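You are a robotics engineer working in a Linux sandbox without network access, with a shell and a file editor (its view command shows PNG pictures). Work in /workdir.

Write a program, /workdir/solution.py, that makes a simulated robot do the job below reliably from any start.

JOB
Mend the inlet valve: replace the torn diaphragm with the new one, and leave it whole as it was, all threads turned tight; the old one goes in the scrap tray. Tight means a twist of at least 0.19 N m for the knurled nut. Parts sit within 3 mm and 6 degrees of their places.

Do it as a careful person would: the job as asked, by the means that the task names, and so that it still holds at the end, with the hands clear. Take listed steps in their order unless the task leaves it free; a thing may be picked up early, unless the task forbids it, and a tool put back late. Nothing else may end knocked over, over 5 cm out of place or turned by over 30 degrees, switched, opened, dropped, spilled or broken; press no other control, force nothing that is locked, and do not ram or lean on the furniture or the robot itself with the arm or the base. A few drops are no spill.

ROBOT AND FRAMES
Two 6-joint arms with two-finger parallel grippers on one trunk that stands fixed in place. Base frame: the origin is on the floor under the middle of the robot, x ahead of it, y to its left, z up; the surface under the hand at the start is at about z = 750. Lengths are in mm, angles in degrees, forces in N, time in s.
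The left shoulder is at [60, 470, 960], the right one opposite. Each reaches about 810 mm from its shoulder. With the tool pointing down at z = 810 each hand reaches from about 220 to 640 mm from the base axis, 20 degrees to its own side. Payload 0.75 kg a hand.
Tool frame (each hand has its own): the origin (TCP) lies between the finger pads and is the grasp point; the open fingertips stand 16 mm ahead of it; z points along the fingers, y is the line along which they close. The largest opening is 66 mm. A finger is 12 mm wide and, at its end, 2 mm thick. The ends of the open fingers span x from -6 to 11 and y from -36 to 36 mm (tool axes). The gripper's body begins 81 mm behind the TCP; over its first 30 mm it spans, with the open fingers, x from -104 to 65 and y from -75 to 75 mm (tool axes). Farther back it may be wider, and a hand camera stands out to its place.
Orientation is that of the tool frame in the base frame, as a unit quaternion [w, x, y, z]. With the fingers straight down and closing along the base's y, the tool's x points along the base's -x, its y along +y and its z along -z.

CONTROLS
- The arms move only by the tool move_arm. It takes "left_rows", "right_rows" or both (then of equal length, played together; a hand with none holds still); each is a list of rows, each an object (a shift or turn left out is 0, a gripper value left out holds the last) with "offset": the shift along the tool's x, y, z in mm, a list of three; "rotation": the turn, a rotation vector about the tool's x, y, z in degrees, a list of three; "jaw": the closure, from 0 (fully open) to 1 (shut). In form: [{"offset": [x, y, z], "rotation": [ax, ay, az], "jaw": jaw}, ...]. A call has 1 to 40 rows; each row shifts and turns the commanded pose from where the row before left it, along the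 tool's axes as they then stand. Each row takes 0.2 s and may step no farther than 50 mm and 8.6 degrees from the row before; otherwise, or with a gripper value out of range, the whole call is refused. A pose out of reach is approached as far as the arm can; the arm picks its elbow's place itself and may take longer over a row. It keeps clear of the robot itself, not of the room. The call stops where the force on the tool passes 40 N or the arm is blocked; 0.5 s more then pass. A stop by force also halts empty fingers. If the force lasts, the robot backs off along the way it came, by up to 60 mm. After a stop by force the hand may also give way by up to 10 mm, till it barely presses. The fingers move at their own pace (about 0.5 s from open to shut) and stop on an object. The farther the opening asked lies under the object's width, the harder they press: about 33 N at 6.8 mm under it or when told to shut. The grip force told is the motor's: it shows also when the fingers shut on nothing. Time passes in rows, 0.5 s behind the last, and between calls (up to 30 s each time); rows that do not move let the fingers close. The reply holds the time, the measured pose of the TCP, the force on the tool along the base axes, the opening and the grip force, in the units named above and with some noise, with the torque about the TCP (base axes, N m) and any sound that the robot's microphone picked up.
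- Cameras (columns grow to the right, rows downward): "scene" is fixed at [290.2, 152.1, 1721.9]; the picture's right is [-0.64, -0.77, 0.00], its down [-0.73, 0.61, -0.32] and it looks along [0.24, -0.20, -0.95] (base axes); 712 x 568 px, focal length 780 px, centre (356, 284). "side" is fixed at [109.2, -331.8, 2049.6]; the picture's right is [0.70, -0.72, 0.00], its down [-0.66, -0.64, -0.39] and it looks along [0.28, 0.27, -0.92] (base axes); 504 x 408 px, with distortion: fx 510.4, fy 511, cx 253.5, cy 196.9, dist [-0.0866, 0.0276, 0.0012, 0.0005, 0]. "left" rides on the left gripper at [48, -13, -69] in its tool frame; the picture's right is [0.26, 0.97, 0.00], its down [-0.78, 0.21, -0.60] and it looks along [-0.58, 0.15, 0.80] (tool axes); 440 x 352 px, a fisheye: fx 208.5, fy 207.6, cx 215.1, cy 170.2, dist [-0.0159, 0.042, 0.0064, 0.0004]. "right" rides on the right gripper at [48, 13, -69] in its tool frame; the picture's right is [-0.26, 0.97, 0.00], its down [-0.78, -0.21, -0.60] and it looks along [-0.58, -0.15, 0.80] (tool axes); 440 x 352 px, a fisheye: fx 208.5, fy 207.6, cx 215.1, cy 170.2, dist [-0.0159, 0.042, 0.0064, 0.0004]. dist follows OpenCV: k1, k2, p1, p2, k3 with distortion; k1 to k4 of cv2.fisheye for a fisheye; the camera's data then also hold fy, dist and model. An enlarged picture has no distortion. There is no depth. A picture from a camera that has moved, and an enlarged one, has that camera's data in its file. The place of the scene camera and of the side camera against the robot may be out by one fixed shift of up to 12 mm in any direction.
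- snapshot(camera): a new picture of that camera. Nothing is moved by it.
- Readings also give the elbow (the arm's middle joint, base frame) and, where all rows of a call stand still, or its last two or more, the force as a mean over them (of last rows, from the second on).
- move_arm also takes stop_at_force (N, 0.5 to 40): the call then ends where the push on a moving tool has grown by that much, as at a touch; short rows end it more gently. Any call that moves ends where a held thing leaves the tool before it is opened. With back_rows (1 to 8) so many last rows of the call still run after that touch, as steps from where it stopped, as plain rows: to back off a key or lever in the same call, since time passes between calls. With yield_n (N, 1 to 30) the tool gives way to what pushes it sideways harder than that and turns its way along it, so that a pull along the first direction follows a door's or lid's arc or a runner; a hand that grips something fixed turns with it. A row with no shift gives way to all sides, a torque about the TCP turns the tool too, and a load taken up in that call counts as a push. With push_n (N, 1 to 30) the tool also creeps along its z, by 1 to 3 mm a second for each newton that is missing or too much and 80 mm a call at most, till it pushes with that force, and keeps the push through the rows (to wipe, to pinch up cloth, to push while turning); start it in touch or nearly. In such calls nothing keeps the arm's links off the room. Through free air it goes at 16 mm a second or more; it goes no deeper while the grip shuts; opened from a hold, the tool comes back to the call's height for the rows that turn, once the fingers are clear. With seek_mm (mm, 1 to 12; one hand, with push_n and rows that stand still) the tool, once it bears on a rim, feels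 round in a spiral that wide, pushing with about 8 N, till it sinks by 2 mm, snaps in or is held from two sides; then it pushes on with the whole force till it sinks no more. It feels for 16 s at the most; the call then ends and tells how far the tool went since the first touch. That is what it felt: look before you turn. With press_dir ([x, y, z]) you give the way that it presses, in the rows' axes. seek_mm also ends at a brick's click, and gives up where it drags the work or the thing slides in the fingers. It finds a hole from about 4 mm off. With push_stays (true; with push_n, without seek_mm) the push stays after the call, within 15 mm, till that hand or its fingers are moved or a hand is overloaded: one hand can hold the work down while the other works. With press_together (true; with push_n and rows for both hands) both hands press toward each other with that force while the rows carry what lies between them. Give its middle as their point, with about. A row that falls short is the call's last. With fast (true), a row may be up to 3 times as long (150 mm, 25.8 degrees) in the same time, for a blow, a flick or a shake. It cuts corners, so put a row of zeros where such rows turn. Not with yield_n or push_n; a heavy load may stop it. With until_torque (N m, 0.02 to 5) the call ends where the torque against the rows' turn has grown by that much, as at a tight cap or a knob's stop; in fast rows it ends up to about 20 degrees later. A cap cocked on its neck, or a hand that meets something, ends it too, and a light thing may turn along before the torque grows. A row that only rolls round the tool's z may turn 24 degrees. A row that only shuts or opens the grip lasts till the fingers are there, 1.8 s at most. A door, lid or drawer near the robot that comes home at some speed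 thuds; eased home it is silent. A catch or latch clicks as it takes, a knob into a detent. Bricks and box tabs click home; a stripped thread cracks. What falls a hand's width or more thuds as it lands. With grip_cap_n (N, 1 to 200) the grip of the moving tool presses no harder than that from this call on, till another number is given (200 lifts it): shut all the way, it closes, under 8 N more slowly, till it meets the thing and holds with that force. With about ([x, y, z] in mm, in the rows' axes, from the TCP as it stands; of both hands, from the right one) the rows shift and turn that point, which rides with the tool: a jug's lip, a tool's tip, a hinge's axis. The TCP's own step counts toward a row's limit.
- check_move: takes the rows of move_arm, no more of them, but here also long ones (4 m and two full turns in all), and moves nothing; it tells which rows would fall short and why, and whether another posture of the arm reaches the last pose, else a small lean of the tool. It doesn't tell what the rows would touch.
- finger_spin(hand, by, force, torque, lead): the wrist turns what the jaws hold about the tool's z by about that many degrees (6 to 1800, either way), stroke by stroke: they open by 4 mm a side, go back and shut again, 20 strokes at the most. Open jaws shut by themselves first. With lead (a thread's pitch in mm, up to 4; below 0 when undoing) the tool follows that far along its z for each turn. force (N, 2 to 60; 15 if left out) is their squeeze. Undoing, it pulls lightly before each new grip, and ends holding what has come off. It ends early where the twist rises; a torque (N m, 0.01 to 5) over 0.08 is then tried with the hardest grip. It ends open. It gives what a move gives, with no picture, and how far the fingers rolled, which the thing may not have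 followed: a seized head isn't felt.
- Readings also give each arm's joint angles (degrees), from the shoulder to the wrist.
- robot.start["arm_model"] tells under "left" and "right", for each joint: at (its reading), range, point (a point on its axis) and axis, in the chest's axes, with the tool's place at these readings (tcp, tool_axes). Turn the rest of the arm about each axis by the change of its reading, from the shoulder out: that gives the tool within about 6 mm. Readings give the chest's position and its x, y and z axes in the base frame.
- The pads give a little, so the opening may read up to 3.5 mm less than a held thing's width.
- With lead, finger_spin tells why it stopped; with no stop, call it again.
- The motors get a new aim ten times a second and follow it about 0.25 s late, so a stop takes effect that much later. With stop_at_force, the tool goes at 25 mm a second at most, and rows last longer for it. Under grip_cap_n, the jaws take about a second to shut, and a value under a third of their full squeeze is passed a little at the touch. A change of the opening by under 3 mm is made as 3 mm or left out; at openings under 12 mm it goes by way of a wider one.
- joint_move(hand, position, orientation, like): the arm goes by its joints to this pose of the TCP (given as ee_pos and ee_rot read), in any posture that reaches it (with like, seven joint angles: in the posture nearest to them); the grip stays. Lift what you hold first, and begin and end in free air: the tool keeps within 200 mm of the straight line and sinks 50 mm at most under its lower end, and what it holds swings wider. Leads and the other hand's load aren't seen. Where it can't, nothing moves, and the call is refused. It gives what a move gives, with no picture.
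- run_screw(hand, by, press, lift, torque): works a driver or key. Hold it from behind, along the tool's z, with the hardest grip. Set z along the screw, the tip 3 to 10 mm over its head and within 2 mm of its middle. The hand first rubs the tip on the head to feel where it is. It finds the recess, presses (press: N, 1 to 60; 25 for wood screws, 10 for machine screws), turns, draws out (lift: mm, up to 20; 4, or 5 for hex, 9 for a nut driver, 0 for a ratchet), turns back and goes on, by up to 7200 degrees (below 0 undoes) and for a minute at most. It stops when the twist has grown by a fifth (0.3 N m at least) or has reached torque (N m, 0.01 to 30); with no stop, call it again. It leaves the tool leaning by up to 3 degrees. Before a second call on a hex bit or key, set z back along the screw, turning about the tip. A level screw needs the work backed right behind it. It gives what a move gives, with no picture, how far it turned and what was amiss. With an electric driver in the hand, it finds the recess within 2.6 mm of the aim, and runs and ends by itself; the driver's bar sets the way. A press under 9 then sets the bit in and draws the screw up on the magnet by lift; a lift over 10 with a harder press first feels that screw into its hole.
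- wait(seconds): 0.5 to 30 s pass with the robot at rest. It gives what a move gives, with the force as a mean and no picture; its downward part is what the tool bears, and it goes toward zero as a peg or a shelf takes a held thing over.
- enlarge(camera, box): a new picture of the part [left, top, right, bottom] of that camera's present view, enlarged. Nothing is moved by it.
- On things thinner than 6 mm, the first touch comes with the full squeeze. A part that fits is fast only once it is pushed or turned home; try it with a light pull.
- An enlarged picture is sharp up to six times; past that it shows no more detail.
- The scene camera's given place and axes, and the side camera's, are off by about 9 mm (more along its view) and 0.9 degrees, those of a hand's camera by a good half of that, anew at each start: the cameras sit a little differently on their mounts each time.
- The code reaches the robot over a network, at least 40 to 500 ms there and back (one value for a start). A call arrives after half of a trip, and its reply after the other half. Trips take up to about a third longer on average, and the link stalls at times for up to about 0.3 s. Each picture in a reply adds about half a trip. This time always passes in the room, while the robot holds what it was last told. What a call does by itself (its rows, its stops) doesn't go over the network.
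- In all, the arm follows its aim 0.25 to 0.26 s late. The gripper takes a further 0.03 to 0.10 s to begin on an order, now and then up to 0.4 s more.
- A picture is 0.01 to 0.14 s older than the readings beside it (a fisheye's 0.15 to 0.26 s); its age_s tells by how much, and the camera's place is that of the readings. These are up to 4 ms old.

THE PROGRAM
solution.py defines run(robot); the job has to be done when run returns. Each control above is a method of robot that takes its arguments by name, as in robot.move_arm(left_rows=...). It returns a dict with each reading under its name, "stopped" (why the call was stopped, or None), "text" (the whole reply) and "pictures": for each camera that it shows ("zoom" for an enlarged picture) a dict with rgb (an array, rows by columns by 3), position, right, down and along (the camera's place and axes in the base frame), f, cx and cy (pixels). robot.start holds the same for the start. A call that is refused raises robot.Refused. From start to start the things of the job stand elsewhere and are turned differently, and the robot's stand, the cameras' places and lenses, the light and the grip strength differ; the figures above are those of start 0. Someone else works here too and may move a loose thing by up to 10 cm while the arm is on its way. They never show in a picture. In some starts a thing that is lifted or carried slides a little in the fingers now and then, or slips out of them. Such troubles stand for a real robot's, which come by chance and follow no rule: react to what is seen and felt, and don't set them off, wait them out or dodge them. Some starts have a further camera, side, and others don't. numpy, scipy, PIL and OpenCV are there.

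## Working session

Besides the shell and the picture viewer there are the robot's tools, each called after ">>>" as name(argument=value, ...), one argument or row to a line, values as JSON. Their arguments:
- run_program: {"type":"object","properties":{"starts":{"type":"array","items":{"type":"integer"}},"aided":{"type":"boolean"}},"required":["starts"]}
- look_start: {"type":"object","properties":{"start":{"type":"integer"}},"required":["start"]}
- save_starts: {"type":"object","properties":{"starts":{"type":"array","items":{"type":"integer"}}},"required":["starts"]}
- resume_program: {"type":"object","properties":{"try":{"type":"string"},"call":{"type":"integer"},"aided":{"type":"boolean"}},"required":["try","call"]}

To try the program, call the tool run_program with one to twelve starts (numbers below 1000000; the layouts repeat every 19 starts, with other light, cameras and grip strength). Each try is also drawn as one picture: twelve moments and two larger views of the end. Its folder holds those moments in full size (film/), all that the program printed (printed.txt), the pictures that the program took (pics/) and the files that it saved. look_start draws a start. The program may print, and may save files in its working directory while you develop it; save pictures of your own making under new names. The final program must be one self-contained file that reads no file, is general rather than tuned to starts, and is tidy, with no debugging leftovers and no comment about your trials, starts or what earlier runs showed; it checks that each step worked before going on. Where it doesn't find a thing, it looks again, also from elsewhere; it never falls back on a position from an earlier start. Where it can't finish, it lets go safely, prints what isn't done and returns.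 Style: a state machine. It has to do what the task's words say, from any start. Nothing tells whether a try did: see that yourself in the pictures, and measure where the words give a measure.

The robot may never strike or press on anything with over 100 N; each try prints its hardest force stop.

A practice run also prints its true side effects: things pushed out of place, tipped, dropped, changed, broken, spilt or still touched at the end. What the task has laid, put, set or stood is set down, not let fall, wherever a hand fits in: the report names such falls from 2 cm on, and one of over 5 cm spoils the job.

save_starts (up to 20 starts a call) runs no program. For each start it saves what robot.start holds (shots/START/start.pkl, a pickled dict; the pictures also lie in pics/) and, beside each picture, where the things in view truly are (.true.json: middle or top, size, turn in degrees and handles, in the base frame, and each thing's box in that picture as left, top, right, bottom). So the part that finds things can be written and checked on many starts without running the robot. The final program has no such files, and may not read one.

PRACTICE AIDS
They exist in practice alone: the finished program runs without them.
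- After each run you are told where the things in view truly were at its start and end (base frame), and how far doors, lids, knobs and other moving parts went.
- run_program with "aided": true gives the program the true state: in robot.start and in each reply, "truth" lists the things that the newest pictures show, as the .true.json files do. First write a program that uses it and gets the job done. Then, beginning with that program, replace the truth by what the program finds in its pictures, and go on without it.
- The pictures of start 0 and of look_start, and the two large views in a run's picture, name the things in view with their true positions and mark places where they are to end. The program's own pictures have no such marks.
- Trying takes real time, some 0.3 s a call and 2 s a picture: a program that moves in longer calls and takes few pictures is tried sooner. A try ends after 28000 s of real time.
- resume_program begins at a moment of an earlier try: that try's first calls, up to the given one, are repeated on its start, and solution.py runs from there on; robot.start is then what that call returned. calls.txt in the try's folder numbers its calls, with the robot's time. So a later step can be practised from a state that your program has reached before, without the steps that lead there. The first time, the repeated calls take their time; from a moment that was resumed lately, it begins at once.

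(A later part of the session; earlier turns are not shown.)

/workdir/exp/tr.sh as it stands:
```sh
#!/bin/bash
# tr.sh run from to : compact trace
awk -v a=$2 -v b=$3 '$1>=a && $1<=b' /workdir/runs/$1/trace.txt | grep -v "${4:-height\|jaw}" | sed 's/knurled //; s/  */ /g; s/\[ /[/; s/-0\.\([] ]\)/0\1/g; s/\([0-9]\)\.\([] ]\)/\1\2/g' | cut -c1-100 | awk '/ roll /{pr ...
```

```bash
cd /workdir && cat src/k_hand.py
```

```text
# ---------------------------------------------------------------- handling the parts

CLEAR = 146.0   # height over the board at which a fingertip or a carried part passes over the valve
# The hand's outline in the tool's frame: x from and to, half the width, and the z that it comes down to.
HAND_BOXES = [(-104, 65, 75, -81), (25, 75, 36, -52)]
# Where the tries at a seat are aimed, along the tool's x and y.
AIMS = [(0, 0), (0, 0), (0.9, 0), (-0.9, 0), (0, 0.9), (0, -0.9), (1.7, 0), (-1.7, 0), (0, 0), (0, 0)]
# Viewpoints: the tool's lean, the way that it leans and its roll (degrees), and the camera's distance.
SURVEY_VIEWS = [(0, 0, -45, 230), (25, 0, 0, 220), (18, 70, 60, 220), (18, -70, -70, 220),
                (0, 0, 140, 200), (0, 0, -140, 200), (10, 0, 90, 200)]
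SEARCH_VIEWS = [(0, 0, 0, 320), (0, 0, 100, 320), (0, 0, -100, 320)]
ANY_TURN = np.arange(0, 360, 30) * DEG
STROKE = 160 * DEG   # the wrist rolls a nut from this far on one side to as far on the other
SIDE_PUSH = 6.0   # the most, in N, that the soft waist is asked for; more would wind it up like a spring
SNUG, TIGHT = 0.11, 0.28   # readings of the twist in N m; the wrist's own friction is in them


class Hand:
    """What one arm does with the valve and its parts."""

    def __init__(self, arm, bench):
        self.arm, self.bench, self.survey = arm, bench, bench.survey
        self.gripped = None      # the load's pose in the camera's frame as it was gripped
        self.gripped_at = None   # the tool's height at that moment
        self.origin = None       # the load's host, and its pose on that, before it was lifted

    # ---- getting about

    def cruising_height(self):
        part = self.bench.held_by(self.arm)
        level = TABLE_TOP + BOARD_THICKNESS if self.survey.valve is None else self.bench.level
        return level + CLEAR + max(16.4, part.grasp if part else 0)

    def go(self, pose, jaw=None):
        """Rise clear of everything, and go to a pose in free air."""
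        self.arm.rise(self.cruising_height(), 20.0)
        self.arm.travel(self.arm.eased(pose), jaw)

    def go_over(self, pose, jaw=None):
        self.go(shift(z=max(self.cruising_height() - pose[2, 3], 0)) @ pose, jaw)

    def park(self):
        place = np.array([330, 430 * self.arm.sign, 1000])
        if np.linalg.norm(self.arm.tool[:3, 3] - place) > 60:
            self.go(shift(*place) @ DOWN)

    def face(self, target, lean, way, roll, distance):
        """Bring the camera to look at a point, leaning farther out where the reach calls for it."""
        arm = self.arm
        outward = np.arctan2(*(target - arm.chain.shoulder)[1::-1])
        for more in range(0, 65, 5):
            x, y = (lean * DEG * f(outward + way * DEG) + more * DEG * f(outward) for f in (np.cos, np.sin))
            rot = (turn(y, -x) @ turn(z=outward + roll * DEG) @ DOWN)[:3, :3]
            sight, offset = rot @ [-0.34, 0, 0.94], rot @ arm.mount[:3, 3]
            back = max(distance, (self.cruising_height() + 3 - target[2] + offset[2]) / max(-sight[2], 0.3))
            pose = rigid(rot, target - back * sight - offset)
            if arm.reaches(pose, 33):
                return self.go_over(pose, None if self.bench.held_by(arm) else FULL_OPENING)
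        raise Trouble(f'the {arm.name} arm gets no view of a place')

    def clearance(self, tool, valve=None):
        """How far the hand's body stays from the studs."""
        tops = apply(inv(tool) @ shift(z=8), studs_of(self.survey.valve if valve is None else valve))
        return min(np.linalg.norm(np.maximum([low - x, x - high, abs(y) - half, z - depth], 0))
                   for low, high, half, depth in HAND_BOXES for x, y, z in tops)

    def effort(self, tool):
        """How awkward a pose of the tool is."""
        if not self.arm.reaches(tool, 18):
            return np.inf
        angles = self.arm.angles_for(tool)
        return abs(angles[5]) + 0.3 * max(20 - self.clearance(tool), 0) + 10 * max(35 * DEG - angles[2], 0) + 5 * lean_of(tool @ DOWN)

    def handiest(self, choices, cost):
        costs = [cost(choice) for choice in choices]
        if np.isinf(min(costs)):
            raise Trouble(f'the {self.arm.name} arm does not reach far enough')
        return choices[int(np.argmin(costs))]

    # ---- looking

    def find_valve(self, swing=45):
        """Search for the valve round where it was thought to be, from one side after another."""
        for view in SEARCH_VIEWS:
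            self.face(apply(self.survey.valve, [0, 0, 50]), *view)
            fit = self.bench.search(self.arm, self.survey, self.survey.valve, 150, swing)
            if fit:
                return self.survey.saw_valve(self.arm, fit)
            swing = max(swing, 85)
        raise Trouble('the valve is not to be found')

    def calibrate(self):
        """Learn the arm's errors by looking at the valve from all round, and at the fingers."""
        seen = 0
        for view in SURVEY_VIEWS:
            self.face(apply(self.survey.valve, [0, 0, 60]), *view)
            if self.bench.see_valve(self.arm):
                seen += 1
            else:
                self.find_valve()
        if seen < 4:
            raise Trouble(f'the {self.arm.name} camera does not see the valve well')
        for opening in (24, 46):
            self.arm.open_to(opening)
            self.bench.see_fingers(self.arm)

    def find(self, part, around):
        """Search for a part round a pose, from one side after another. Tells whether it was found."""
        for view in SEARCH_VIEWS:
            self.face(np.r_[around[:2, 3], self.bench.level], *view)
            if self.bench.find(self.arm, part, around):
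                return True
        return False

    def look(self, part, reach=2.0, lean=0.5):
        """Fit a part that is not in a hand; reach (mm) and lean (degrees) tell how unsure its pose is."""
        return self.bench.see_part(self.arm, part, spread(reach, reach, min(reach, 1.5), lean, lean, 2 * reach if part.yaws else 0.1))

    def look_at(self, thing, reach):
        """Bring the pose of the valve, or of a pile of parts that lies about, up to date."""
        while isinstance(thing, Part) and thing.host is not None:
            thing = thing.host
        if thing is self.survey:
            if not self.bench.see_valve(self.arm):
                raise Trouble('the valve is not where it was')
        elif not (self.bench.see_part(self.arm, thing, spread(reach, reach, 1.5, reach / 2, reach / 2, reach if thing.yaws else 0.1), 0.6)
                  or self.look(thing, 8.0, 3.0)):
            raise Trouble(f'the {thing.name} is not where it was', thing)

    def look_at_load(self, part):
        """Find how a part lies in the fingers. It is taken to lie as it was gripped unless it has clearly slid."""
        for scale in (1, 4):
            part.local = self.gripped
            pivot = adjoint(inv(self.bench.pose(part)) @ self.arm.tool @ shift(x=2, z=12))
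            doubt = pivot @ spread(0.8 * scale, 0.5, 0.5 * scale, 0.7, 1.5 * scale, 1.5 if part.yaws else 0.1) @ pivot.T
            found = self.bench.see_part(self.arm, part, doubt, 0.4, new_view=scale == 1)
            slid = to_vector(inv(self.gripped) @ part.local)
            if found and (scale > 1 or slid @ np.linalg.solve(doubt, slid) < 12):
                self.gripped = self.gripped if scale == 1 else part.local
                return
        part.local = self.gripped

    def holds(self, part):
        return abs(self.arm.opening - part.width) < (3.6 if part.squeeze < 20 else 2.6)

    def check_load(self, part):
        if not self.holds(part):
            raise Trouble(f'the {part.name} has slipped out of the fingers', part)
        self.look_at_load(part)

    def spring_shows(self):
        """Whether the latest view shows the spring on top of the plunger: copper is much redder than steel."""
        view, pose = self.arm.view, inv(self.arm.camera) @ self.bench.pose(self.bench.plunger)
        facing = pose @ turn(z=np.arctan2(*inv(pose)[1::-1, 3]))
        patch = np.array([[5, y, z] for y in (-1.5, 0, 1.5) for z in np.arange(-4, 4, 0.5)])
        steel, copper = (np.median(log_colour(view.colours(view.project(apply(facing @ shift(z=height), patch))[None]))[..., 1])
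                         for height in (20, 33))
        return copper - steel > 0.3

    def check_plunger(self):
        """A plunger that slips may leave its spring between the fingertips."""
        arm, bench = self.arm, self.bench
        if self.spring_shows():
            return
        bench.plunger.host, bench.plunger.local = self.origin
        fit = max((bench.fit(arm, bench.spring, arm.tool @ shift(1.5, 0, depth) @ DOWN, spread(1, 0.7, 2, 2, 3, 0.1))
                   for depth in range(5, 28, 3)), key=lambda fit: fit.share * fit.count)
        if fit.share > 0.4:
            bench.spring.host, bench.spring.local = arm, fit.pose
            self.gripped, self.origin = fit.pose, (bench.plunger, bench.spring.seat)
            raise Trouble('the spring came up without the plunger')
        bench.plunger.host, bench.plunger.local = arm, self.gripped

    # ---- moving parts

    def turns(self, part, host, tool):
        """The turns about a round part's axis that may be given to the tool. In the valve it keeps in line with the studs."""
        if self.bench.bearer(host) is not self.survey or part in self.bench.nuts:
            return ANY_TURN
        return yaw_of(self.survey.valve) - yaw_of(tool @ DOWN) + (np.array([0, 180]) - 15 * self.arm.sign) * DEG

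    def grasp_on(self, part, yaw=0.0, lean=0.0):
        """The tool's pose in the part's frame. The pads' middle lies a little towards the camera."""
        return upright(0, 0, part.grasp, yaw) @ turn(y=-lean) @ DOWN @ shift(x=0 if part in self.bench.nuts else -1.5)

    def grasps(self, part, leans=(0,)):
        tool = self.bench.pose(part) @ self.grasp_on(part)
        yaws = np.radians(part.yaws) if part.yaws else self.turns(part, part.host, tool)
        return [self.grasp_on(part, yaw, lean * DEG) for yaw in yaws for lean in leans]

    def has_at_hand(self, part, valve=None):
        """Whether a part lies level, and where the hand gets straight down on it."""
        pose = self.bench.pose(part)
        tools = [levelled(pose) @ grasp for grasp in self.grasps(part)]
        return lean_of(pose) < 6 * DEG and any(self.arm.reaches(tool, 34) and self.clearance(tool, valve) > 12 for tool in tools)

    def tool_for(self, part, pose):
        """The tool's pose that gives the held part a pose."""
        return pose @ inv(self.arm.mount @ part.local)

    def pick(self, part, leans=(0,)):
        """Grip a part and lift it clear."""
        arm, bench = self.arm, self.bench
        if part.host is arm:
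            return
        stands = [bench.pose(part)] + ([self.survey.valve @ part.seat] if part.yaws and len(leans) == 1 else [])
        grasp = self.handiest(self.grasps(part, leans), lambda grasp: sum(self.effort(pose @ grasp) for pose in stands))
        self.go_over(bench.pose(part) @ grasp, part.opening)
        for height, reach in ((52, 3.0), (24, 1.5)):
            pose = shift(z=height) @ bench.pose(part) @ grasp
            if pose[2, 3] < arm.tool[2, 3]:
                arm.step_to(arm.eased(pose))
            self.look_at(part, reach)
        if np.linalg.norm(arm.settle(bench.pose(part) @ grasp, 0.9, 1.5)) > 3.5:
            raise Trouble(f'the hand does not get down to the {part.name}', part)
        arm.open_to(0, grip_cap_n=part.squeeze if part.squeeze > 20 or bench.plunger.host is part else 5)
        if not self.holds(part):
            raise Trouble(f'the grip on the {part.name} is {arm.opening} mm wide', part)
        self.take(part)
        arm.rise(arm.tool[2, 3] + 8, 2.0)
        self.lift(part)

    def take(self, part):
        """Note that a gripped part goes with the hand from now on."""
        arm, bench = self.arm, self.bench
        in_tool = inv(arm.tool) @ bench.pose(part)
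        in_tool[1, 3] = 0
        self.origin, self.gripped_at = (part.host, part.local), arm.tool[2, 3]
        bench.hand_over(part, arm, arm.tool @ in_tool)
        self.gripped = part.local
        self.survey.jolt(0.7, 0.5)

    def lift(self, part):
        """Lift a gripped part out of its guides, and check that it has come along."""
        if self.holds(part):
            self.arm.rise(self.gripped_at + 14 + (0 if self.origin[0] is None else part.entry), 6.0)
        self.check_load(part)

    def let_go(self, part, host):
        """Open the fingers round a part that is borne, and draw them off it."""
        arm = self.arm
        arm.relax()
        self.bench.hand_over(part, host)
        arm.open_to(part.opening)
        arm.rise(arm.tool[2, 3] + 26, 6.0)

    def set_down(self, part, spot, host=None):
        """Stand the held part on a spot, which is given in the frame of host."""
        arm, bench = self.arm, self.bench

        def tool(yaw):
            return self.tool_for(part, levelled(bench.frame(host) @ spot) @ turn(z=yaw))

        yaw = self.handiest(ANY_TURN, lambda yaw: self.effort(tool(yaw)))
        self.go_over(tool(yaw))
        if host is not None:
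            self.look_at(host, 4.0)
        arm.step_to(arm.eased(shift(z=30) @ tool(yaw)))
        self.check_load(part)
        arm.settle(shift(z=10) @ tool(yaw), 2.0, 2.5, 3)
        for depth in (4, 8, 12):
            if arm.sink(shift(z=-depth) @ tool(yaw)) > 2.3:
                break
        self.let_go(part, host)
        if not (self.look(part, 2.0, 1.0) or self.look(part, 6.0, 4.0)):
            raise Trouble(f'the {part.name} is not where it was set down', part)

    def insert(self, part, host, push):
        """Lower the held part into its seat on host, and keep hold. push is the overtravel in mm."""
        arm, bench = self.arm, self.bench
        seat, entry = part.seat, part.entry

        def tool(height, yaw=0.0):
            return self.tool_for(part, bench.frame(host) @ shift(z=height) @ seat @ turn(z=yaw))

        if part in bench.nuts:
            seat, entry = seat @ shift(z=THREAD), entry - THREAD
            seat = seat @ turn(z=yaw_of(arm.rolled(tool(0), -STROKE * arm.chain.roll_way)) - yaw_of(tool(0)))
        elif not part.yaws:
            seat = seat @ turn(z=self.handiest(self.turns(part, host, tool(0)), lambda yaw: self.effort(tool(0, yaw))))
        self.go_over(tool(entry + 30))
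        arm.step_to(arm.eased(tool(entry + 30)))
        self.look_at(host, 3.0)
        for aside in AIMS:
            arm.settle(tool(entry + 12), 2.0, 3.0, 3)
            self.look_at(host, 1.5)
            self.check_load(part)
            arm.poise(tool(entry - 1) @ shift(*aside), 4.0, 0.4)
            arm.dip(tool(entry - 4.5)[2, 3])
            left = arm.sink(tool(-push)) - push
            self.survey.jolt(0.5, 0.4)
            if left < 1.8:
                if part.yaws:
                    arm.settle(tool(0.8), 0.6, 1.4, 3)
                return
            arm.rise(tool(entry + 10)[2, 3], 5.0)
        raise Trouble(f'the {part.name} does not go into its seat')

    def sits(self, part):
        """Look whether a part sits in its seat, with the spring on top if it bears that."""
        bench = self.bench
        self.look_at(part.host, 1.0)
        return (bench.see_part(self.arm, part, spread(1.5, 1.5, 2.0, 2, 2, 2.5 if part.yaws else 0.1)) and part.judge_seat()
                and (part not in (bench.plunger, bench.new) or self.spring_shows()))

    def fit_in(self, part, host, push=3.5):
        """Bring a part to its seat on host, leave it there and check it."""
        self.pick(part)
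        self.insert(part, host, push)
        self.let_go(part, host)
        part.seated = False
        part.local = placed = part.seat @ turn(z=yaw_of(part.local))
        if not self.sits(part):
            part.local = placed
            self.face(self.bench.pose(part)[:3, 3], 0, 0, 60, 170)
            if not self.sits(part):
                raise Trouble(f'the {part.name} does not sit right', part)

    # ---- the nuts

    def counted_height(self, nut):
        return (inv(nut.seat) @ nut.local)[2, 3]

    def nut_height(self, nut):
        """How high over its seat the latest view of the valve shows a nut; None where it does not show."""
        fit = self.bench.fit(self.arm, nut, self.bench.pose(nut), spread(0.3, 0.3, 2.5, 0.1, 0.1, 0.1), new_view=False)
        return (inv(self.survey.valve @ nut.seat) @ self.arm.camera @ fit.pose)[2, 3] if fit.share > 0.45 else None

    def grip_nut(self, nut, roll, aside=0.0):
        """Close the fingers on a nut on its stud, with the wrist at a roll. Gives the height at which it was seen."""
        arm, bench = self.arm, self.bench

        def tool():
            return arm.rolled(bench.pose(nut) @ self.grasp_on(nut), roll) @ shift(x=-aside)

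        gap = pose_gap(tool(), arm.tool)
        if arm.aim_known and np.hypot(*gap[:2]) < 5 and 0 < gap[2] < 18:
            arm.roll_to(roll)
        else:
            self.go_over(tool(), nut.opening)
        self.look_at(self.survey, 1.0)
        height = self.nut_height(nut)
        if arm.tool[2, 3] > tool()[2, 3] + 20:
            arm.settle(shift(z=17) @ tool(), 2.0, 4.0, 2)
        if np.linalg.norm(arm.settle(tool(), 0.8, 1.5)) > 3.5:
            raise Trouble('the hand does not get down to a nut')
        arm.open_to(0, grip_cap_n=200)
        if not self.holds(nut):
            raise Trouble(f'the grip on a nut is {arm.opening} mm wide')
        return height

    def release_nut(self, nut, height):
        """Take the strain off the arm, open the fingers and raise them well off the yoke; the nut now stands at height."""
        arm = self.arm
        arm.relax()
        arm.open_to(nut.opening)
        arm.rise(arm.tool[2, 3] + 6, 6.0)
        nut.host, nut.local, nut.seated = self.survey, nut.seat @ shift(z=np.clip(height, 0, THREAD)), True
        self.survey.jolt()

    def comes_free(self):
        """Try the gripped nut with a light pull."""
        for height in (8, 12):
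            self.arm.rise(self.gripped_at + height, 2.0)
            if self.arm.tool[2, 3] > self.gripped_at + 4:
                return True
        return False

    def unscrew(self, nut):
        """Turn a nut off its stud in even strokes, so that it comes free in the last one, and lift it."""
        arm, way = self.arm, self.arm.chain.roll_way
        for _ in range(18):
            seen = self.grip_nut(nut, STROKE * way)
            height = min(self.counted_height(nut), THREAD)
            if seen is not None and seen < height - 2.0:
                height = max(seen, 0.0)
            left = (THREAD + 0.7 - height) * 2 * np.pi
            angle, level = left / np.ceil(left / (2 * STROKE)), arm.tool[2, 3]
            if not arm.roll_to((STROKE - angle) * way):
                height += angle / (2 * np.pi)
            if height > THREAD or arm.tool[2, 3] > level + 4:
                nut.local = nut.seat @ shift(z=THREAD)
                self.take(nut)
                if self.comes_free():
                    return self.lift(nut)
                height = min(height, THREAD - 0.1)
            self.release_nut(nut, height)
        raise Trouble('a nut does not come off')

    def run_down(self, nut, goal):
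        """Turn a nut down in long strokes till it stands at a height. The turns are counted, and checked by eye."""
        arm, way = self.arm, self.arm.chain.roll_way
        for _ in range(14):
            height = self.counted_height(nut)
            if height < goal + 0.05:
                return
            seen = self.grip_nut(nut, -STROKE * way)
            if seen is not None and seen > height + 2.0:
                height = min(seen, THREAD)
            if height > THREAD - 1:
                arm.step_to(shift(z=-2) @ arm.tool, free=False)
            angle = min((height - goal) * 2 * np.pi, 2 * STROKE)
            if not arm.roll_to((angle - STROKE) * way):
                height -= angle / (2 * np.pi)
            self.release_nut(nut, height)
        raise Trouble('a nut does not follow the fingers')

    def start_nut(self, nut):
        """Set a nut on its stud and give it its first turn."""
        self.pick(nut)
        self.insert(nut, self.survey, 3)
        self.arm.roll_to(STROKE * self.arm.chain.roll_way)
        self.release_nut(nut, THREAD - STROKE / np.pi)

    def twist(self, nut, wanted):
        """Turn a nut down step by step till the wrist feels a twist. Gives the twist that it felt."""
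        arm, way = self.arm, self.arm.chain.roll_way
        step, span, aside = (7, 98, 1.5) if wanted > SNUG else (29, 319, 0.0)
        for _ in range(5):
            self.grip_nut(nut, -span / 2 * DEG * way, aside)
            felt = [0.0]
            for _ in range(span // step):
                if arm.roll_to(arm.aim[5] + step * DEG * way, 15) or not self.holds(nut):
                    break
                felt.append(arm.moment[2])
                if np.mean(felt[-2:]) > wanted or felt[-1] > wanted + 0.06 or min(felt[-6:]) > 0.8 * TIGHT:
                    self.release_nut(nut, 0)
                    return felt[-1]
            self.release_nut(nut, 0)
        raise Trouble('a nut does not get tight')

    # ---- the valve

    def coil_turn(self):
        """Look how far the coil, which is free to turn on its tube, stands out of line."""
        coil = self.bench.coil
        for roll in (0, 50, -50):
            self.face((self.bench.pose(coil) @ PLUG)[:3, 3], 0, 0, roll, 170)
            coil.seated = False
            seen = self.bench.see_valve(self.arm) and self.bench.see_part(self.arm, coil, spread(0.7, 0.7, 0.7, 0.3, 0.3, 6))
            coil.local, coil.seated = coil.seat @ turn(z=yaw_of(coil.local)), True
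            if seen:
                return abs(yaw_of(coil.local))
        raise Trouble('the coil does not show well')

    def straighten_coil(self):
        """Pinch the coil's plug where it is to be, which turns the coil there."""
        arm = self.arm
        grasps = [self.bench.coil.seat @ PLUG @ upright(0, -1, 38, yaw * DEG) @ DOWN for yaw in (90, -90)]
        grasp = self.handiest(grasps, lambda grasp: self.effort(self.survey.valve @ grasp))
        self.go_over(self.survey.valve @ grasp, 40)
        arm.settle(shift(z=26) @ self.survey.valve @ grasp, 2.0, 4.0, 3)
        self.look_at(self.survey, 1.0)
        if np.linalg.norm(arm.settle(self.survey.valve @ grasp, 0.5, 1.5)) > 3:
            raise Trouble('the hand does not get down to the plug')
        arm.open_to(0, grip_cap_n=8)
        arm.open_to(40, grip_cap_n=200)
        arm.rise(arm.tool[2, 3] + 30, 6.0)

    def drag(self, target):
        """Slide the valve, held low by its nearer end, towards a pose. The arm is stiff only towards its shoulder and away."""
        arm, survey = self.arm, self.survey

        def grasp_at(end, lean, side):
            return upright(40 * end, 0, 34, np.pi * (end > 0)) @ turn(x=side * DEG) @ shift(z=9) @ turn(y=-lean * DEG) @ DOWN

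        def cost(choice):
            tools = [pose @ grasp_at(*choice) for pose in (survey.valve, target)]
            stretch = sum(max(35 - arm.angles_for(tool)[2] / DEG, 0) if arm.reaches(tool, 18) else np.inf for tool in tools)
            return abs(choice[1] - 15) + 6 * abs(choice[2]) + 5 * stretch + apart(tools[0][:3, 3], arm.chain.shoulder)

        grasp = grasp_at(*self.handiest(list(itertools.product((1, -1), (0, 8, 15, 22, 30, 38), (0, -3, 3, -6, 6))), cost))
        self.go_over(survey.valve @ grasp @ shift(z=-100), FULL_OPENING)
        for back in (95, 60, 26):
            arm.settle(arm.eased(survey.valve @ grasp @ shift(z=-back)), 1.5, 3.0, 3)
            self.look_at(survey, 1.0)
        if np.linalg.norm(arm.settle(survey.valve @ grasp, 1.5, 2.5, 4)) > 5:
            raise Trouble('the hand does not get down to the valve')
        arm.open_to(0, grip_cap_n=200)
        grip = inv(survey.valve) @ arm.tool
        first = None
        pull, lift, stuck = 12.0, 2.0, 0
        for _ in range(70):
            gap = pose_gap(arm.tool @ inv(grip), target)
            outward = unit((arm.tool[:3, 3] - arm.chain.shoulder)[:2])
            along, across = gap[:2] @ outward, gap[:2] - (gap[:2] @ outward) * outward
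            first = first or np.sign(along)
            if abs(arm.opening - 55) > 4 or first * along < 3 or stuck > 4:
                break
            force = pull * first * outward + unit(across) * min(pull * np.linalg.norm(across) / abs(along), SIDE_PUSH)
            before = arm.tool[:2, 3]
            if arm.shove(np.r_[force, lift], arm.tool[:3, :3] @ inv(grip)[:3, 3], np.clip(gap[5], -3 * DEG, 3 * DEG)):
                break
            went = first * (arm.tool[:2, 3] - before) @ outward
            stuck = stuck + 1 if pull == 30 and went < 0.5 else 0
            pull = float(np.clip(pull + 0.6 * (4 - went), 4, 30))
            lift = float(np.clip(lift + 0.4 * (arm.force[2] + 2), -6, 10))
        arm.relax()
        survey.slide_valve(arm.tool @ inv(grip), 3.0, 3.0)
        arm.open_to(FULL_OPENING)
        arm.step_to(arm.tool @ shift(z=-30), 8.0)
        arm.step_to(arm.eased(arm.tool @ shift(z=-65)))
        if not self.bench.see_valve(arm):
            self.find_valve()
```

```bash
cd /workdir && exp/tr.sh 043_start109 645 750 | cut -c1-300 | head -120
```

```text
 646 settle [0.4 -0.2 0.7]
 650 see#142 r nut@hand 0.61 n114 [-0.7 0.6 -0.2 0.1 0 0 ]
 650 INSERT right nut t 915
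 651 STOP stopped in row 8 (right hand): the held thing left the tool; the commanded pose is now the
 651 SOUND heard: thud
 655 see#143 r valve 0.90 n227 [-0.5 1.4 -0.5 0.3 0 0.3]
 656 settle [0.7 -0.1 0 ]
 657 see#144 r valve 0.87 n186 [1.5 -0.2 -0.3 0.1 0.4 -0.1]
 657 PRINT run_nuts_down: the nut has slipped out of the fingers
 657 RECOVER nut
 664 see#145 r valve 0.92 n341 [-0.3 -0.9 -0.6 0.1 -0.1 -0.2]
 664 FIND right nut t 939
 668 see#146 r nut 0.26 n23 [-2.1 -3 0.1 -0.7 0.2 0 ]
 669 see#147 r nut 0.00 n0 [0 0 0 0 0 0]
 670 see#148 r nut 0.15 n11 [2.6 1.7 0.2 0.6 -0.2 0 ]
 671 see#149 r nut 0.27 n23 [5.4 -12 2.1 2 0.4 0 ]
 675 see#150 r nut 0.29 n26 [-0.7 -1.3 -0.9 0.8 -0.6 0 ]
 676 see#151 r nut 0.17 n16 [3.4 -0.2 0.4 1.3 1.4 0 ]
 680 see#152 r nut 0.29 n27 [2.7 0.8 -0.2 -0.8 0.4 0 ]
 702 FIND right nut t 994
 706 see#153 r nut 0.22 n20 [-4.2 -3.5 -1.2 -4 1 0 ]
 707 see#154 r nut 0.00 n0 [0 0 0 0 0 0]
 708 see#155 r nut 0.14 n12 [2.9 2.1 -0.2 -0.2 -0.1 0 ]
 712 see#156 r nut 0.25 n23 [-3 0.2 -0.7 0.1 -1 0 ]
 713 see#157 r nut 0.21 n19 [2 -3.4 0.3 2.1 0.8 0 ]
 717 see#158 r nut 0.25 n23 [1.9 -1.7 0.5 -1.3 0.2 0 ]
 717 FIND right nut t 1012
 721 see#159 r nut 0.03 n1 [1.3 -1.2 0.4 0.1 0.1 0 ]
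 722 see#160 r nut 0.00 n0 [0 0 0 0 0 0]
 723 see#161 r nut 0.07 n5 [-0.1 -0.9 -0.1 0.2 0 0 ]
 724 see#162 r nut 0.17 n9 [1.4 -1.6 0 0.3 0.2 0 ]
 728 see#163 r nut 0.00 n0 [0 0 0 0 0 0]
 729 see#164 r nut 0.85 n40 [1.4 4.6 0.6 -0.5 -0.8 0 ]
 730 see#165 r nut 0.24 n12 [-2.5 0.4 -0.5 -0.5 -1.1 0 ]
 731 see#166 r nut 0.00 n0 [-4.1 6.1 -0.5 0.7 1.8 -0.1]
 735 see#167 r nut 0.00 n0 [0 0 0 0 0 0]
 737 FIND left nut t 1040
 741 see#168 l nut 0.52 n54 [-0.1 0.8 -2 7.5 1.4 0 ]
 741 === STATE run_nuts_down t 1044
 741 PRINT run_nuts_down: the right arm does not reach far enough
 741 RECOVER None
 748 see#169 l valve 0.91 n422 [-0.1 -0.2 -0.2 -0.2 -0.1 0.2]
 748 === STATE run_nuts_down t 1055
 748 PRINT run_nuts_down: the right arm does not reach far enough
 748 RECOVER None
```

```bash
cd /workdir && cat src/i_bench.py src/j_ground.py
```

```text
# ---------------------------------------------------------------- what lies where

class Part:
    """A loose thing. It rides on its host (the survey's valve, an arm's camera, another part or None) at local."""

    def __init__(self, name, solids, seat=None, entry=0.0, grasp=0.0, opening=0, width=0.0, yaws=None, squeeze=200, thread=0.0):
        self.name, self.solids = name, solids
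        self.seat = seat                            # its pose on what it belongs on
        self.entry = entry                          # how high over its seat it meets its guides
        self.grasp = grasp                          # the TCP's height over its foot
        self.opening, self.width = opening, width   # the jaws' opening before and in the grip
        self.yaws = yaws                            # the hand's turns on it in degrees; None for a round part
        self.squeeze = squeeze                      # the cap on the grip's force
        self.thread = thread                        # how high over its seat it comes off its thread
        self.host, self.local = None, None
        self.seated = True                          # only then does it count as a piece of its host's model
        self.radius = radius_of(solids)
        self.swing = 180 if solids is COIL else 85 if yaws else 0   # the turns that tell its poses apart

    def judge_seat(self):
        """Whether it was seen in its seat or on its thread. If so it is taken to lie just there, as there is little play."""
        miss = inv(self.seat) @ self.local
        height = np.clip(miss[2, 3], 0, self.thread)
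        self.seated = (np.hypot(*miss[:2, 3]) < 3.2 and abs(miss[2, 3] - height) < 2.6 and lean_of(miss) < 5.5 * DEG
                       and (not self.yaws or abs(yaw_of(miss)) < 4.5 * DEG))
        if self.seated:
            self.local = self.seat @ upright(0, 0, height, yaw_of(miss))
        return self.seated


class Bench:
    """The valve, its parts and the things round it, and the looks that keep their poses up to date."""

    def __init__(self, survey):
        self.survey = survey
        self.board = None
        self.tray = Part('scrap tray', TRAY, yaws=(0, 180))
        self.nuts = [Part('knurled nut', NUT, shift(x, 0, 102.3), 11.7, 20.2, 38, 23.8, thread=THREAD) for x in (-STUD, STUD)]
        self.yoke = Part('yoke', YOKE, shift(z=94.5), 19.5, 18.4, 46, 28.8, (0, 180))
        self.coil = Part('coil', COIL, shift(z=65), 39, 31, 54, 40, (45, 135))
        self.bonnet = Part('bonnet', BONNET, shift(z=42), 72, 53, 36, 19, (0, 180))
        self.spring = Part('spring', SPRING, shift(z=26.5), 7, 18, 26, 10.9)
        self.plunger = Part('plunger', PLUNGER, shift(z=13.6), 8, 27, 26, 10.4)
        self.old, self.new = (Part(name, diaphragm_solids(stuff), shift(z=30.4), 10.4, 28, 30, 16, squeeze=16)
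                              for name, stuff in (('torn diaphragm', 'brown'), ('new diaphragm', 'blue')))
        self.upper = self.nuts + [self.yoke, self.coil, self.bonnet]
        for part, host in [(part, survey) for part in self.upper + [self.old]] + [(self.plunger, self.old), (self.spring, self.plunger)]:
            part.host, part.local = host, part.seat
        self.parts = self.upper + [self.spring, self.plunger, self.old, self.new, self.tray]

    @property
    def level(self):
        """The height of the board's top."""
        return self.survey.valve[2, 3]

    def frame(self, host):
        if host is None:
            return np.eye(4)
        if isinstance(host, Part):
            return self.pose(host)
        return host.camera if isinstance(host, Arm) else host.valve

    def pose(self, part):
        return self.frame(part.host) @ part.local

    def hand_over(self, part, host, pose=None):
        part.host, part.local = host, inv(self.frame(host)) @ (self.pose(part) if pose is None else pose)

    def held_by(self, arm):
        return next((part for part in self.parts if part.host is arm), None)

    def bearer(self, host):
        """What bears a pile of parts in the end: the survey's valve, an arm or None."""
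        return self.bearer(host.host) if isinstance(host, Part) else host

    def lying(self):
        """The known things that lie about on the board and the table."""
        return [part for part in self.parts if part.host is None and part.local is not None]

    def body(self):
        """The bare valve. While the bonnet is off, its recess shows the colour of the diaphragm in it."""
        inside = [part for part in (self.old, self.new) if part.host is self.survey and self.bonnet.host is not self.survey]
        return BODY + [disc(part.solids[0].stuff, 19.55, 40.8) for part in inside]

    def model(self, thing):
        """The solids of a part or of the valve with what rides on it, and the list of all that they stand for."""
        if thing is self.survey:
            solids, riders = self.body(), [part for part in self.upper if part.host is thing]
        else:
            solids, riders = thing.solids, [part for part in self.parts if part.host is thing and thing is not self.tray]
        members = [thing]
        for rider in (part for part in riders if part.seated):
            more, within = self.model(rider)
            solids, members = solids + [solid.moved(rider.local) for solid in more], members + within
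        return solids, members

    def scenery(self, eye, without):
        """All but some things, as a camera is to see them."""
        valve = self.survey.valve
        things = [(TABLE, shift(z=TABLE_TOP if valve is None else self.level - BOARD_THICKNESS))]
        if self.board is not None:
            things.append((BOARD, self.board))
        if valve is not None:
            things += [(TRAY_FLOOR if part is self.tray else part.solids, self.pose(part))
                       for part in self.parts if part.local is not None and part not in without]
            things += [] if self.survey in without else [(self.body(), valve)]
        return eye.own_parts() + [(solids, inv(eye.camera) @ pose) for solids, pose in things]

    def fit(self, eye, thing, pose, doubt, new_view=True):
        """Fit a thing's model, from a pose with the covariance doubt, to an enlarged view."""
        solids, members = self.model(thing)
        in_camera = inv(eye.camera) @ pose
        if new_view:
            sway = 2.5 * np.sqrt(doubt[0, 0]) * eye.lens['f'] / np.linalg.norm(in_camera[:3, 3])
            eye.zoom(apply(pose, corners_of(solids)), 8 + min(sway, 30))
        others = self.scenery(eye, members)
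        if thing is self.survey and self.board is None:
            others.append((BOARD, in_camera))
        guess = in_camera if self.bearer(thing) is eye else inv(eye.camera) @ pose
        fit = fit_model(eye.view, solids, guess, doubt, others)
        for _ in range(2):
            if fit.share > 0.85 or doubt[0, 0] < 16:
                break
            fit = max(fit, fit_model(eye.view, solids, fit.pose, doubt / 4, others), key=lambda f: f.share)
        return fit

    def see_valve(self, arm):
        """Fit the valve to a new picture. Tells whether it was found; glare may blot out much of it."""
        survey = self.survey
        survey.wander(arm)
        doubt = 1.5 * survey.doubt(survey.valve_slopes(arm)) + spread(0.7, 0.7, 0.7, 0.3, 0.3, 0.3)
        fit = self.fit(arm, survey, survey.valve, doubt)
        if fit.share < 0.7:
            fit = max(fit, self.fit(arm, survey, survey.valve, doubt + spread(6, 6, 0, 0, 0, 5), False), key=lambda f: f.share)
        miss = pose_gap(survey.valve, arm.camera @ fit.pose)
        expected = np.linalg.norm(miss[:3]) < 2.5 and np.linalg.norm(miss[3:]) < 1.5 * DEG
        if fit.share > (0.35 if expected else 0.6) and fit.count > (30 if expected else 50):
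            survey.saw_valve(arm, fit)
            return True
        return False

    def see_part(self, eye, part, doubt, least=0.42, new_view=True):
        """Fit a part to a picture; doubt is the covariance of its present pose. Tells whether it was found."""
        fit = self.fit(eye, part, self.pose(part), doubt, new_view)
        if fit.share > least and fit.count > 25:
            self.hand_over(part, part.host, eye.camera @ fit.pose)
            return True
        return False

    def see_fingers(self, arm):
        """Tie the camera's mount to the fingers that it sees."""
        arm.zoom(apply(arm.tool, [[x, y * (arm.opening / 2 + 8), z] for x in (-15, 20) for y in (-1, 1) for z in (22, -15)]))
        doubt = 1.5 * self.survey.doubt(self.survey.mount_slopes(arm)) + spread(0.5, 0.5, 0.5, 0.2, 0.2, 0.2)
        fit = fit_model(arm.view, finger_solids(arm.opening, fit=True), inv(arm.mount), doubt, self.scenery(arm, [])[1:])
        if fit.share > 0.6:
            self.survey.saw_fingers(arm, fit)

    def search(self, eye, thing, around, reach, swing):
        """Search a camera's whole picture for a thing, within reach (mm) and swing (degrees) of the pose around."""
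        solids, members = self.model(thing)
        taken = [part for part in self.lying() if part not in members and thing is not self.survey]
        best, fewest = Fit(np.eye(4)), 100 if thing is self.survey else 45
        for number, (_, pose) in enumerate(eye.snapshot().likely_poses(solids, around, reach, swing)):
            if any(apart(pose[:3, 3], part.local[:3, 3]) < 0.6 * min(part.radius, 40) for part in taken):
                continue
            lean = 2.5 if thing in (self.survey, self.tray) else 6
            fit = self.fit(eye, thing, pose, spread(6, 6, 4, lean, lean, 7 if swing else 0.1))
            best = fit if fit.share > best.share and fit.count > fewest else best
            if best.share > 0.8 and (swing < 180 or number > 0):
                break
        return best if best.share > (0.6 if thing is self.survey else 0.5) else None

    def find(self, eye, part, around):
        """Search for a part that lies on the board or the table. Tells whether it was found."""
        height = self.level - BOARD_THICKNESS / 2
        fit = self.search(eye, part, upright(*around[:2, 3], height, yaw_of(around)), 140, part.swing)
        if fit:
            self.hand_over(part, None, eye.camera @ fit.pose)
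        return fit is not None


# ---------------------------------------------------------------- the free places

CELL = 4.0
XS, YS = np.arange(120, 800, CELL), np.arange(-560, 560, CELL)
PLACES = np.dstack(np.meshgrid(XS, YS, indexing='ij'))
NUT_REACH = 566.0   # how far from a shoulder the fingers still point straight down on a nut with ease
FINGER_ROOM = 36.0


def outside(pose, half, points):
    """How far level points lie outside a rectangle; below zero inside it."""
    local = (np.asarray(points)[..., :2] - pose[:2, 3]) @ levelled(pose)[:2, :2]
    gaps = np.abs(local) - half
    return np.linalg.norm(np.maximum(gaps, 0), axis=-1) + np.minimum(gaps.max(-1), 0)


def studs_of(valve):
    return apply(valve, [[x, 0, STUD_TOP] for x in (-STUD, STUD)])


def farther_stud(valve, arm):
    return apart(studs_of(valve), arm.chain.shoulder).max()


def find_board(snapshots, valve):
    """The board's pose, from the patch round the valve that is yellower than the table."""
    wood = np.zeros(PLACES.shape[:2], bool)
    near = apart(PLACES, valve[:3, 3]) < 350
    for snapshot in snapshots:
        seen = snapshot.layer(snapshot.features(1.0), XS, YS, valve[2, 3])
        bright = seen[..., 0] > np.percentile(seen[near, 0], 85) - 1.8
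        yellow = np.uint8(np.clip(100 + 25 * seen[..., 2], 0, 255))
        split = cv2.threshold(yellow[bright & near], 0, 255, cv2.THRESH_OTSU)[0]
        wood |= bright & (yellow > split)
    wood = cv2.morphologyEx(np.uint8(wood), cv2.MORPH_OPEN, np.ones((7, 7)))
    labels = cv2.connectedComponents(cv2.morphologyEx(wood, cv2.MORPH_CLOSE, np.ones((7, 7))))[1]
    counts = np.bincount(labels[near], minlength=2)[1:]
    patch = PLACES[labels == 1 + np.argmax(counts)]
    if len(patch) * CELL ** 2 < 2 * np.prod(BOARD_HALF):
        raise Trouble('the board is not in sight')
    middle, (length, width), angle = cv2.minAreaRect(np.float32(patch))
    pose = upright(*middle, valve[2, 3], (angle + 90 * (length < width)) * DEG)

    def misfit(trial):
        gaps = outside(trial, BOARD_HALF, PLACES[rim])
        return np.sum(np.where(wood[rim] > 0, 1, -1) * np.tanh(gaps / CELL))

    rim = np.abs(outside(pose, BOARD_HALF, PLACES)) < 40
    for size in (8, 8, 8, 4, 4, 2, 2, 1):
        steps = [upright(size * x, size * y, 0, size * yaw / 300) for x, y, yaw in np.mgrid[-1:2, -1:2, -1:2].reshape(3, -1).T]
        pose = min((pose @ step for step in steps), key=misfit)
    return pose


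class Ground:
    """Where the table and the board were seen bare, and how much level room there is round each place."""

    def __init__(self, bench, snapshots):
        self.bench = bench
        gaps = outside(bench.board, BOARD_HALF, PLACES)
        self.floor = bench.level - BOARD_THICKNESS * (gaps > 0)
        self.room = np.zeros(gaps.shape)
        for surface, height in ((gaps < 0, bench.level), (gaps > 0, bench.level - BOARD_THICKNESS)):
            bare = np.zeros(gaps.shape, bool)
            for snapshot in snapshots:
                seen = snapshot.layer(snapshot.features(1.0), XS, YS, height)
                plain = surface & (seen[..., 3] < 0.3 * EDGE_WEIGHT) & (seen[..., 0] > np.percentile(seen[gaps < 0, 0], 85) - 1.8)
                if np.sum(plain & (gaps < 80)) > 200:
                    usual = np.median(seen[plain & (gaps < 80)], axis=0)
                    bare |= plain & np.all(np.abs(seen - usual)[..., :3] < [1.1, 0.8, 0.8], axis=2)
            self.room = np.maximum(self.room, CELL * cv2.distanceTransform(np.pad(np.uint8(bare), 1), cv2.DIST_L2, 5)[1:-1, 1:-1])
        self.spots = {}

    def reserve(self, part, arms, valves):
        """Choose a place for a part that the arms reach, clear of the valve at each of some poses."""
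        bench = self.bench
        own = max(part.radius, FINGER_ROOM)
        others = [(other.radius, other.local[:3, 3]) for other in bench.lying() if other is not part]
        others += [(other.radius, spot[:3, 3]) for other, spot in self.spots.items() if other is not part]
        lack = 4 * np.maximum(part.radius + 10 - self.room, 0)
        cost = 0.5 * np.maximum(part.radius + 30 - self.room, 0) + 0.1 * apart(PLACES, valves[0][:3, 3])
        for radius, place in others:
            lack += np.maximum(own + max(radius, FINGER_ROOM) + 8 - apart(PLACES, place), 0)
        for arm in arms:
            reach = apart(PLACES, arm.chain.shoulder)
            lack += np.maximum(reach - 560, 0) + np.maximum(250 - reach, 0)
            cost += 0.3 * np.maximum(np.abs(reach - 410) - 70, 0)
        for stud in np.vstack([studs_of(valve) for valve in valves]):
            lack += np.maximum(part.radius + 80 - apart(PLACES, stud), 0)
            cost += np.maximum(145 - apart(PLACES, stud), 0)
        best = np.unravel_index(np.argmin(cost + 10 * lack), cost.shape)
        if lack[best] > 25:
            raise Trouble(f'there is no free place for the {part.name}')
        self.spots[part] = shift(*PLACES[best], self.floor[best])
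        return self.spots[part]

    def slide_for(self, arm):
        """The pose nearest to the valve's own at which an arm reaches both nuts and nothing is in the way."""
        bench, valve = self.bench, self.bench.survey.valve
        rim = apply(valve, [[x, y, 0] for x in np.linspace(-76, 76, 9) for y in np.linspace(-48, 48, 7)])[:, :2]
        slides = np.mgrid[-130:131:5, -130:131:5].reshape(2, -1).T
        reach = apart(studs_of(valve)[:, :2] + slides[:, None], arm.chain.shoulder).max(1)
        cost = np.linalg.norm(slides, axis=1) + 3 * np.maximum(reach - NUT_REACH, 0) + 20 * np.maximum(reach - NUT_REACH - 10, 0)
        outward = unit((valve[:3, 3] - arm.chain.shoulder)[:2])
        cost += 2 * np.maximum(np.abs(slides @ [-outward[1], outward[0]]) - 0.15 * np.abs(slides @ outward) - 3, 0)
        cost += 3 * np.maximum(outside(bench.board, BOARD_HALF, rim + slides[:, None]).max(1) - 8, 0)
        for part in bench.lying():
            half = TRAY_HALF if part is bench.tray else np.full(2, 0.85 * part.radius)
            gaps = np.min([outside(part.local, half, rim + share * slides[:, None]) for share in (0.4, 0.7, 1)], axis=(0, 2))
            wanted = min(10, outside(part.local, half, rim).min())
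            cost += np.minimum(10 * np.maximum(wanted - gaps, 0), 60 if part is bench.new else np.inf)
        if farther_stud(valve, arm) < NUT_REACH + 6:
            return valve
        return shift(*slides[np.argmin(cost)]) @ valve
```

```bash
cd /workdir && grep -H "left the tool\|SOUND" runs/*/trace.txt | cut -c1-110; cat src/c_models.py; ls runs | wc -l
```

```text
runs/039_start16/trace.txt: 426   STOP stopped in row 13 (left hand): the held thing left the tool; the comman
runs/041_start10/trace.txt: 654   STOP stopped in row 1 (right hand): the held thing left the tool; the comman
runs/043_start104/trace.txt: 352   STOP stopped in row 6 (left hand): the held thing left the tool; the comman
runs/043_start105/trace.txt: 333   STOP stopped in row 5 (right hand): the held thing left the tool; the comma
runs/043_start105/trace.txt: 356   STOP stopped in row 7 (right hand): the held thing left the tool; the comma
runs/043_start105/trace.txt: 356   SOUND heard: thud
runs/043_start105/trace.txt: 356 PRINT strip: the right arm was stopped on its way: stopped in row 7 (right ha
runs/043_start109/trace.txt: 651   STOP stopped in row 8 (right hand): the held thing left the tool; the comma
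runs/043_start109/trace.txt: 651   SOUND heard: thud


# ---------------------------------------------------------------- the things and the gripper
# A part's origin is the middle of its foot, the board's that of its top.
# The valve's x runs along its studs to the hose barb, and the coil's socket stands out on the side of -y.

STUD = 38.0
STUD_TOP = 114.0
THREAD = 6.0   # a nut comes free this high over its seat; it climbs 1 mm a turn
PLUG = shift(y=-35.1)
ALONG_X = shift(z=25) @ turn(y=90 * DEG)

BODY = [
    block('green', 150.3, 96.1, 0, 13, 2.5, 3.3),
    block('white', 96.4, 56.5, 33, 40.8, 2.8),
    block('white', 96, 56, 13, 33, 2.8, fit=False),
    cylinder('white', 8, 48, 76, at=ALONG_X, fit=False),
    cylinder('brass', 13, -60, -48, at=ALONG_X, fit=False),
    cylinder('brass', 6, -72, -60, at=ALONG_X, fit=False),
] + [round_body('steel', [(3, 42), (3, STUD_TOP - 1.2), (2, STUD_TOP)], at=shift(x), sides=16, fit=False)
     for x in (-STUD, STUD)]
PLUNGER = [cylinder('steel', 6, 0, 26.5)]
SPRING = [cylinder('copper', 5.85, 0, 12)]
BONNET = [
    block('black', 96.1, 50.1, 0, 7, 4.2),
    cylinder('brass', 19, 14, 23, fit=False),
    cylinder('black', 10, 7, 62, fit=False),
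]
COIL = [
    cylinder('red', 20.55, 0, 29.5),
    block('red', 22, 34.1, 0.4, 11.5, at=shift(y=-27.05)),
    block('white', 20, 13, 11.5, 30.65, 1.2, 0.3, at=PLUG),
    disc('brass', 2, 30.65, at=PLUG @ shift(-4.5), sides=16),
    disc('brass', 2, 30.65, at=PLUG @ shift(4.5), sides=16),
]
YOKE = [block('steel', 99.9, 30, 0, 7.8, 5, 0.3), disc('black', 11.45, 7.8)]
NUT = [round_body('brass', [(11.9, 0), (12.38, 0.45), (12.38, 12.8), (11.9, 13.25)])]
TRAY_HALF = np.array([55.0, 42.5])
TRAY = [block('tray', 110, 85, 0, 22, 6)]
TRAY_FLOOR = [block('tray', 130, 105, 0, 4)]
BOARD_HALF = np.array([310.0, 115.0])
BOARD_THICKNESS = 9.0
BOARD = [block('wood', *2 * BOARD_HALF, -BOARD_THICKNESS, 0)]
TABLE_TOP = 750.0
TABLE = [block('table', 700, 1400, -20, 0, at=shift(x=550))]


def diaphragm_solids(stuff):
    return [cylinder(stuff, 19, 0.5, 4), cylinder(stuff, 9, 4, 21.6, creases=True), disc('black', 6.5, 21.6)]


def finger_solids(opening, fit=False):
    """Both fingers in the tool's frame. Each level: z, the far and the near x, and the faces' offsets."""
    levels = [(16.4, -2.05, 7.95, 0, 1.0, 1.5), (-43.6, -22.7, 18.1, 5.7, 21, 33)]
    return [Solid('finger', [[(far, side * (opening / 2 + inner), z), (near, side * (opening / 2 + inner), z),
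                              (near, side * (opening / 2 + near_back), z), (far, side * (opening / 2 + far_back), z)]
                             for z, far, near, inner, far_back, near_back in levels], fit=fit) for side in (-1, 1)]
84
```

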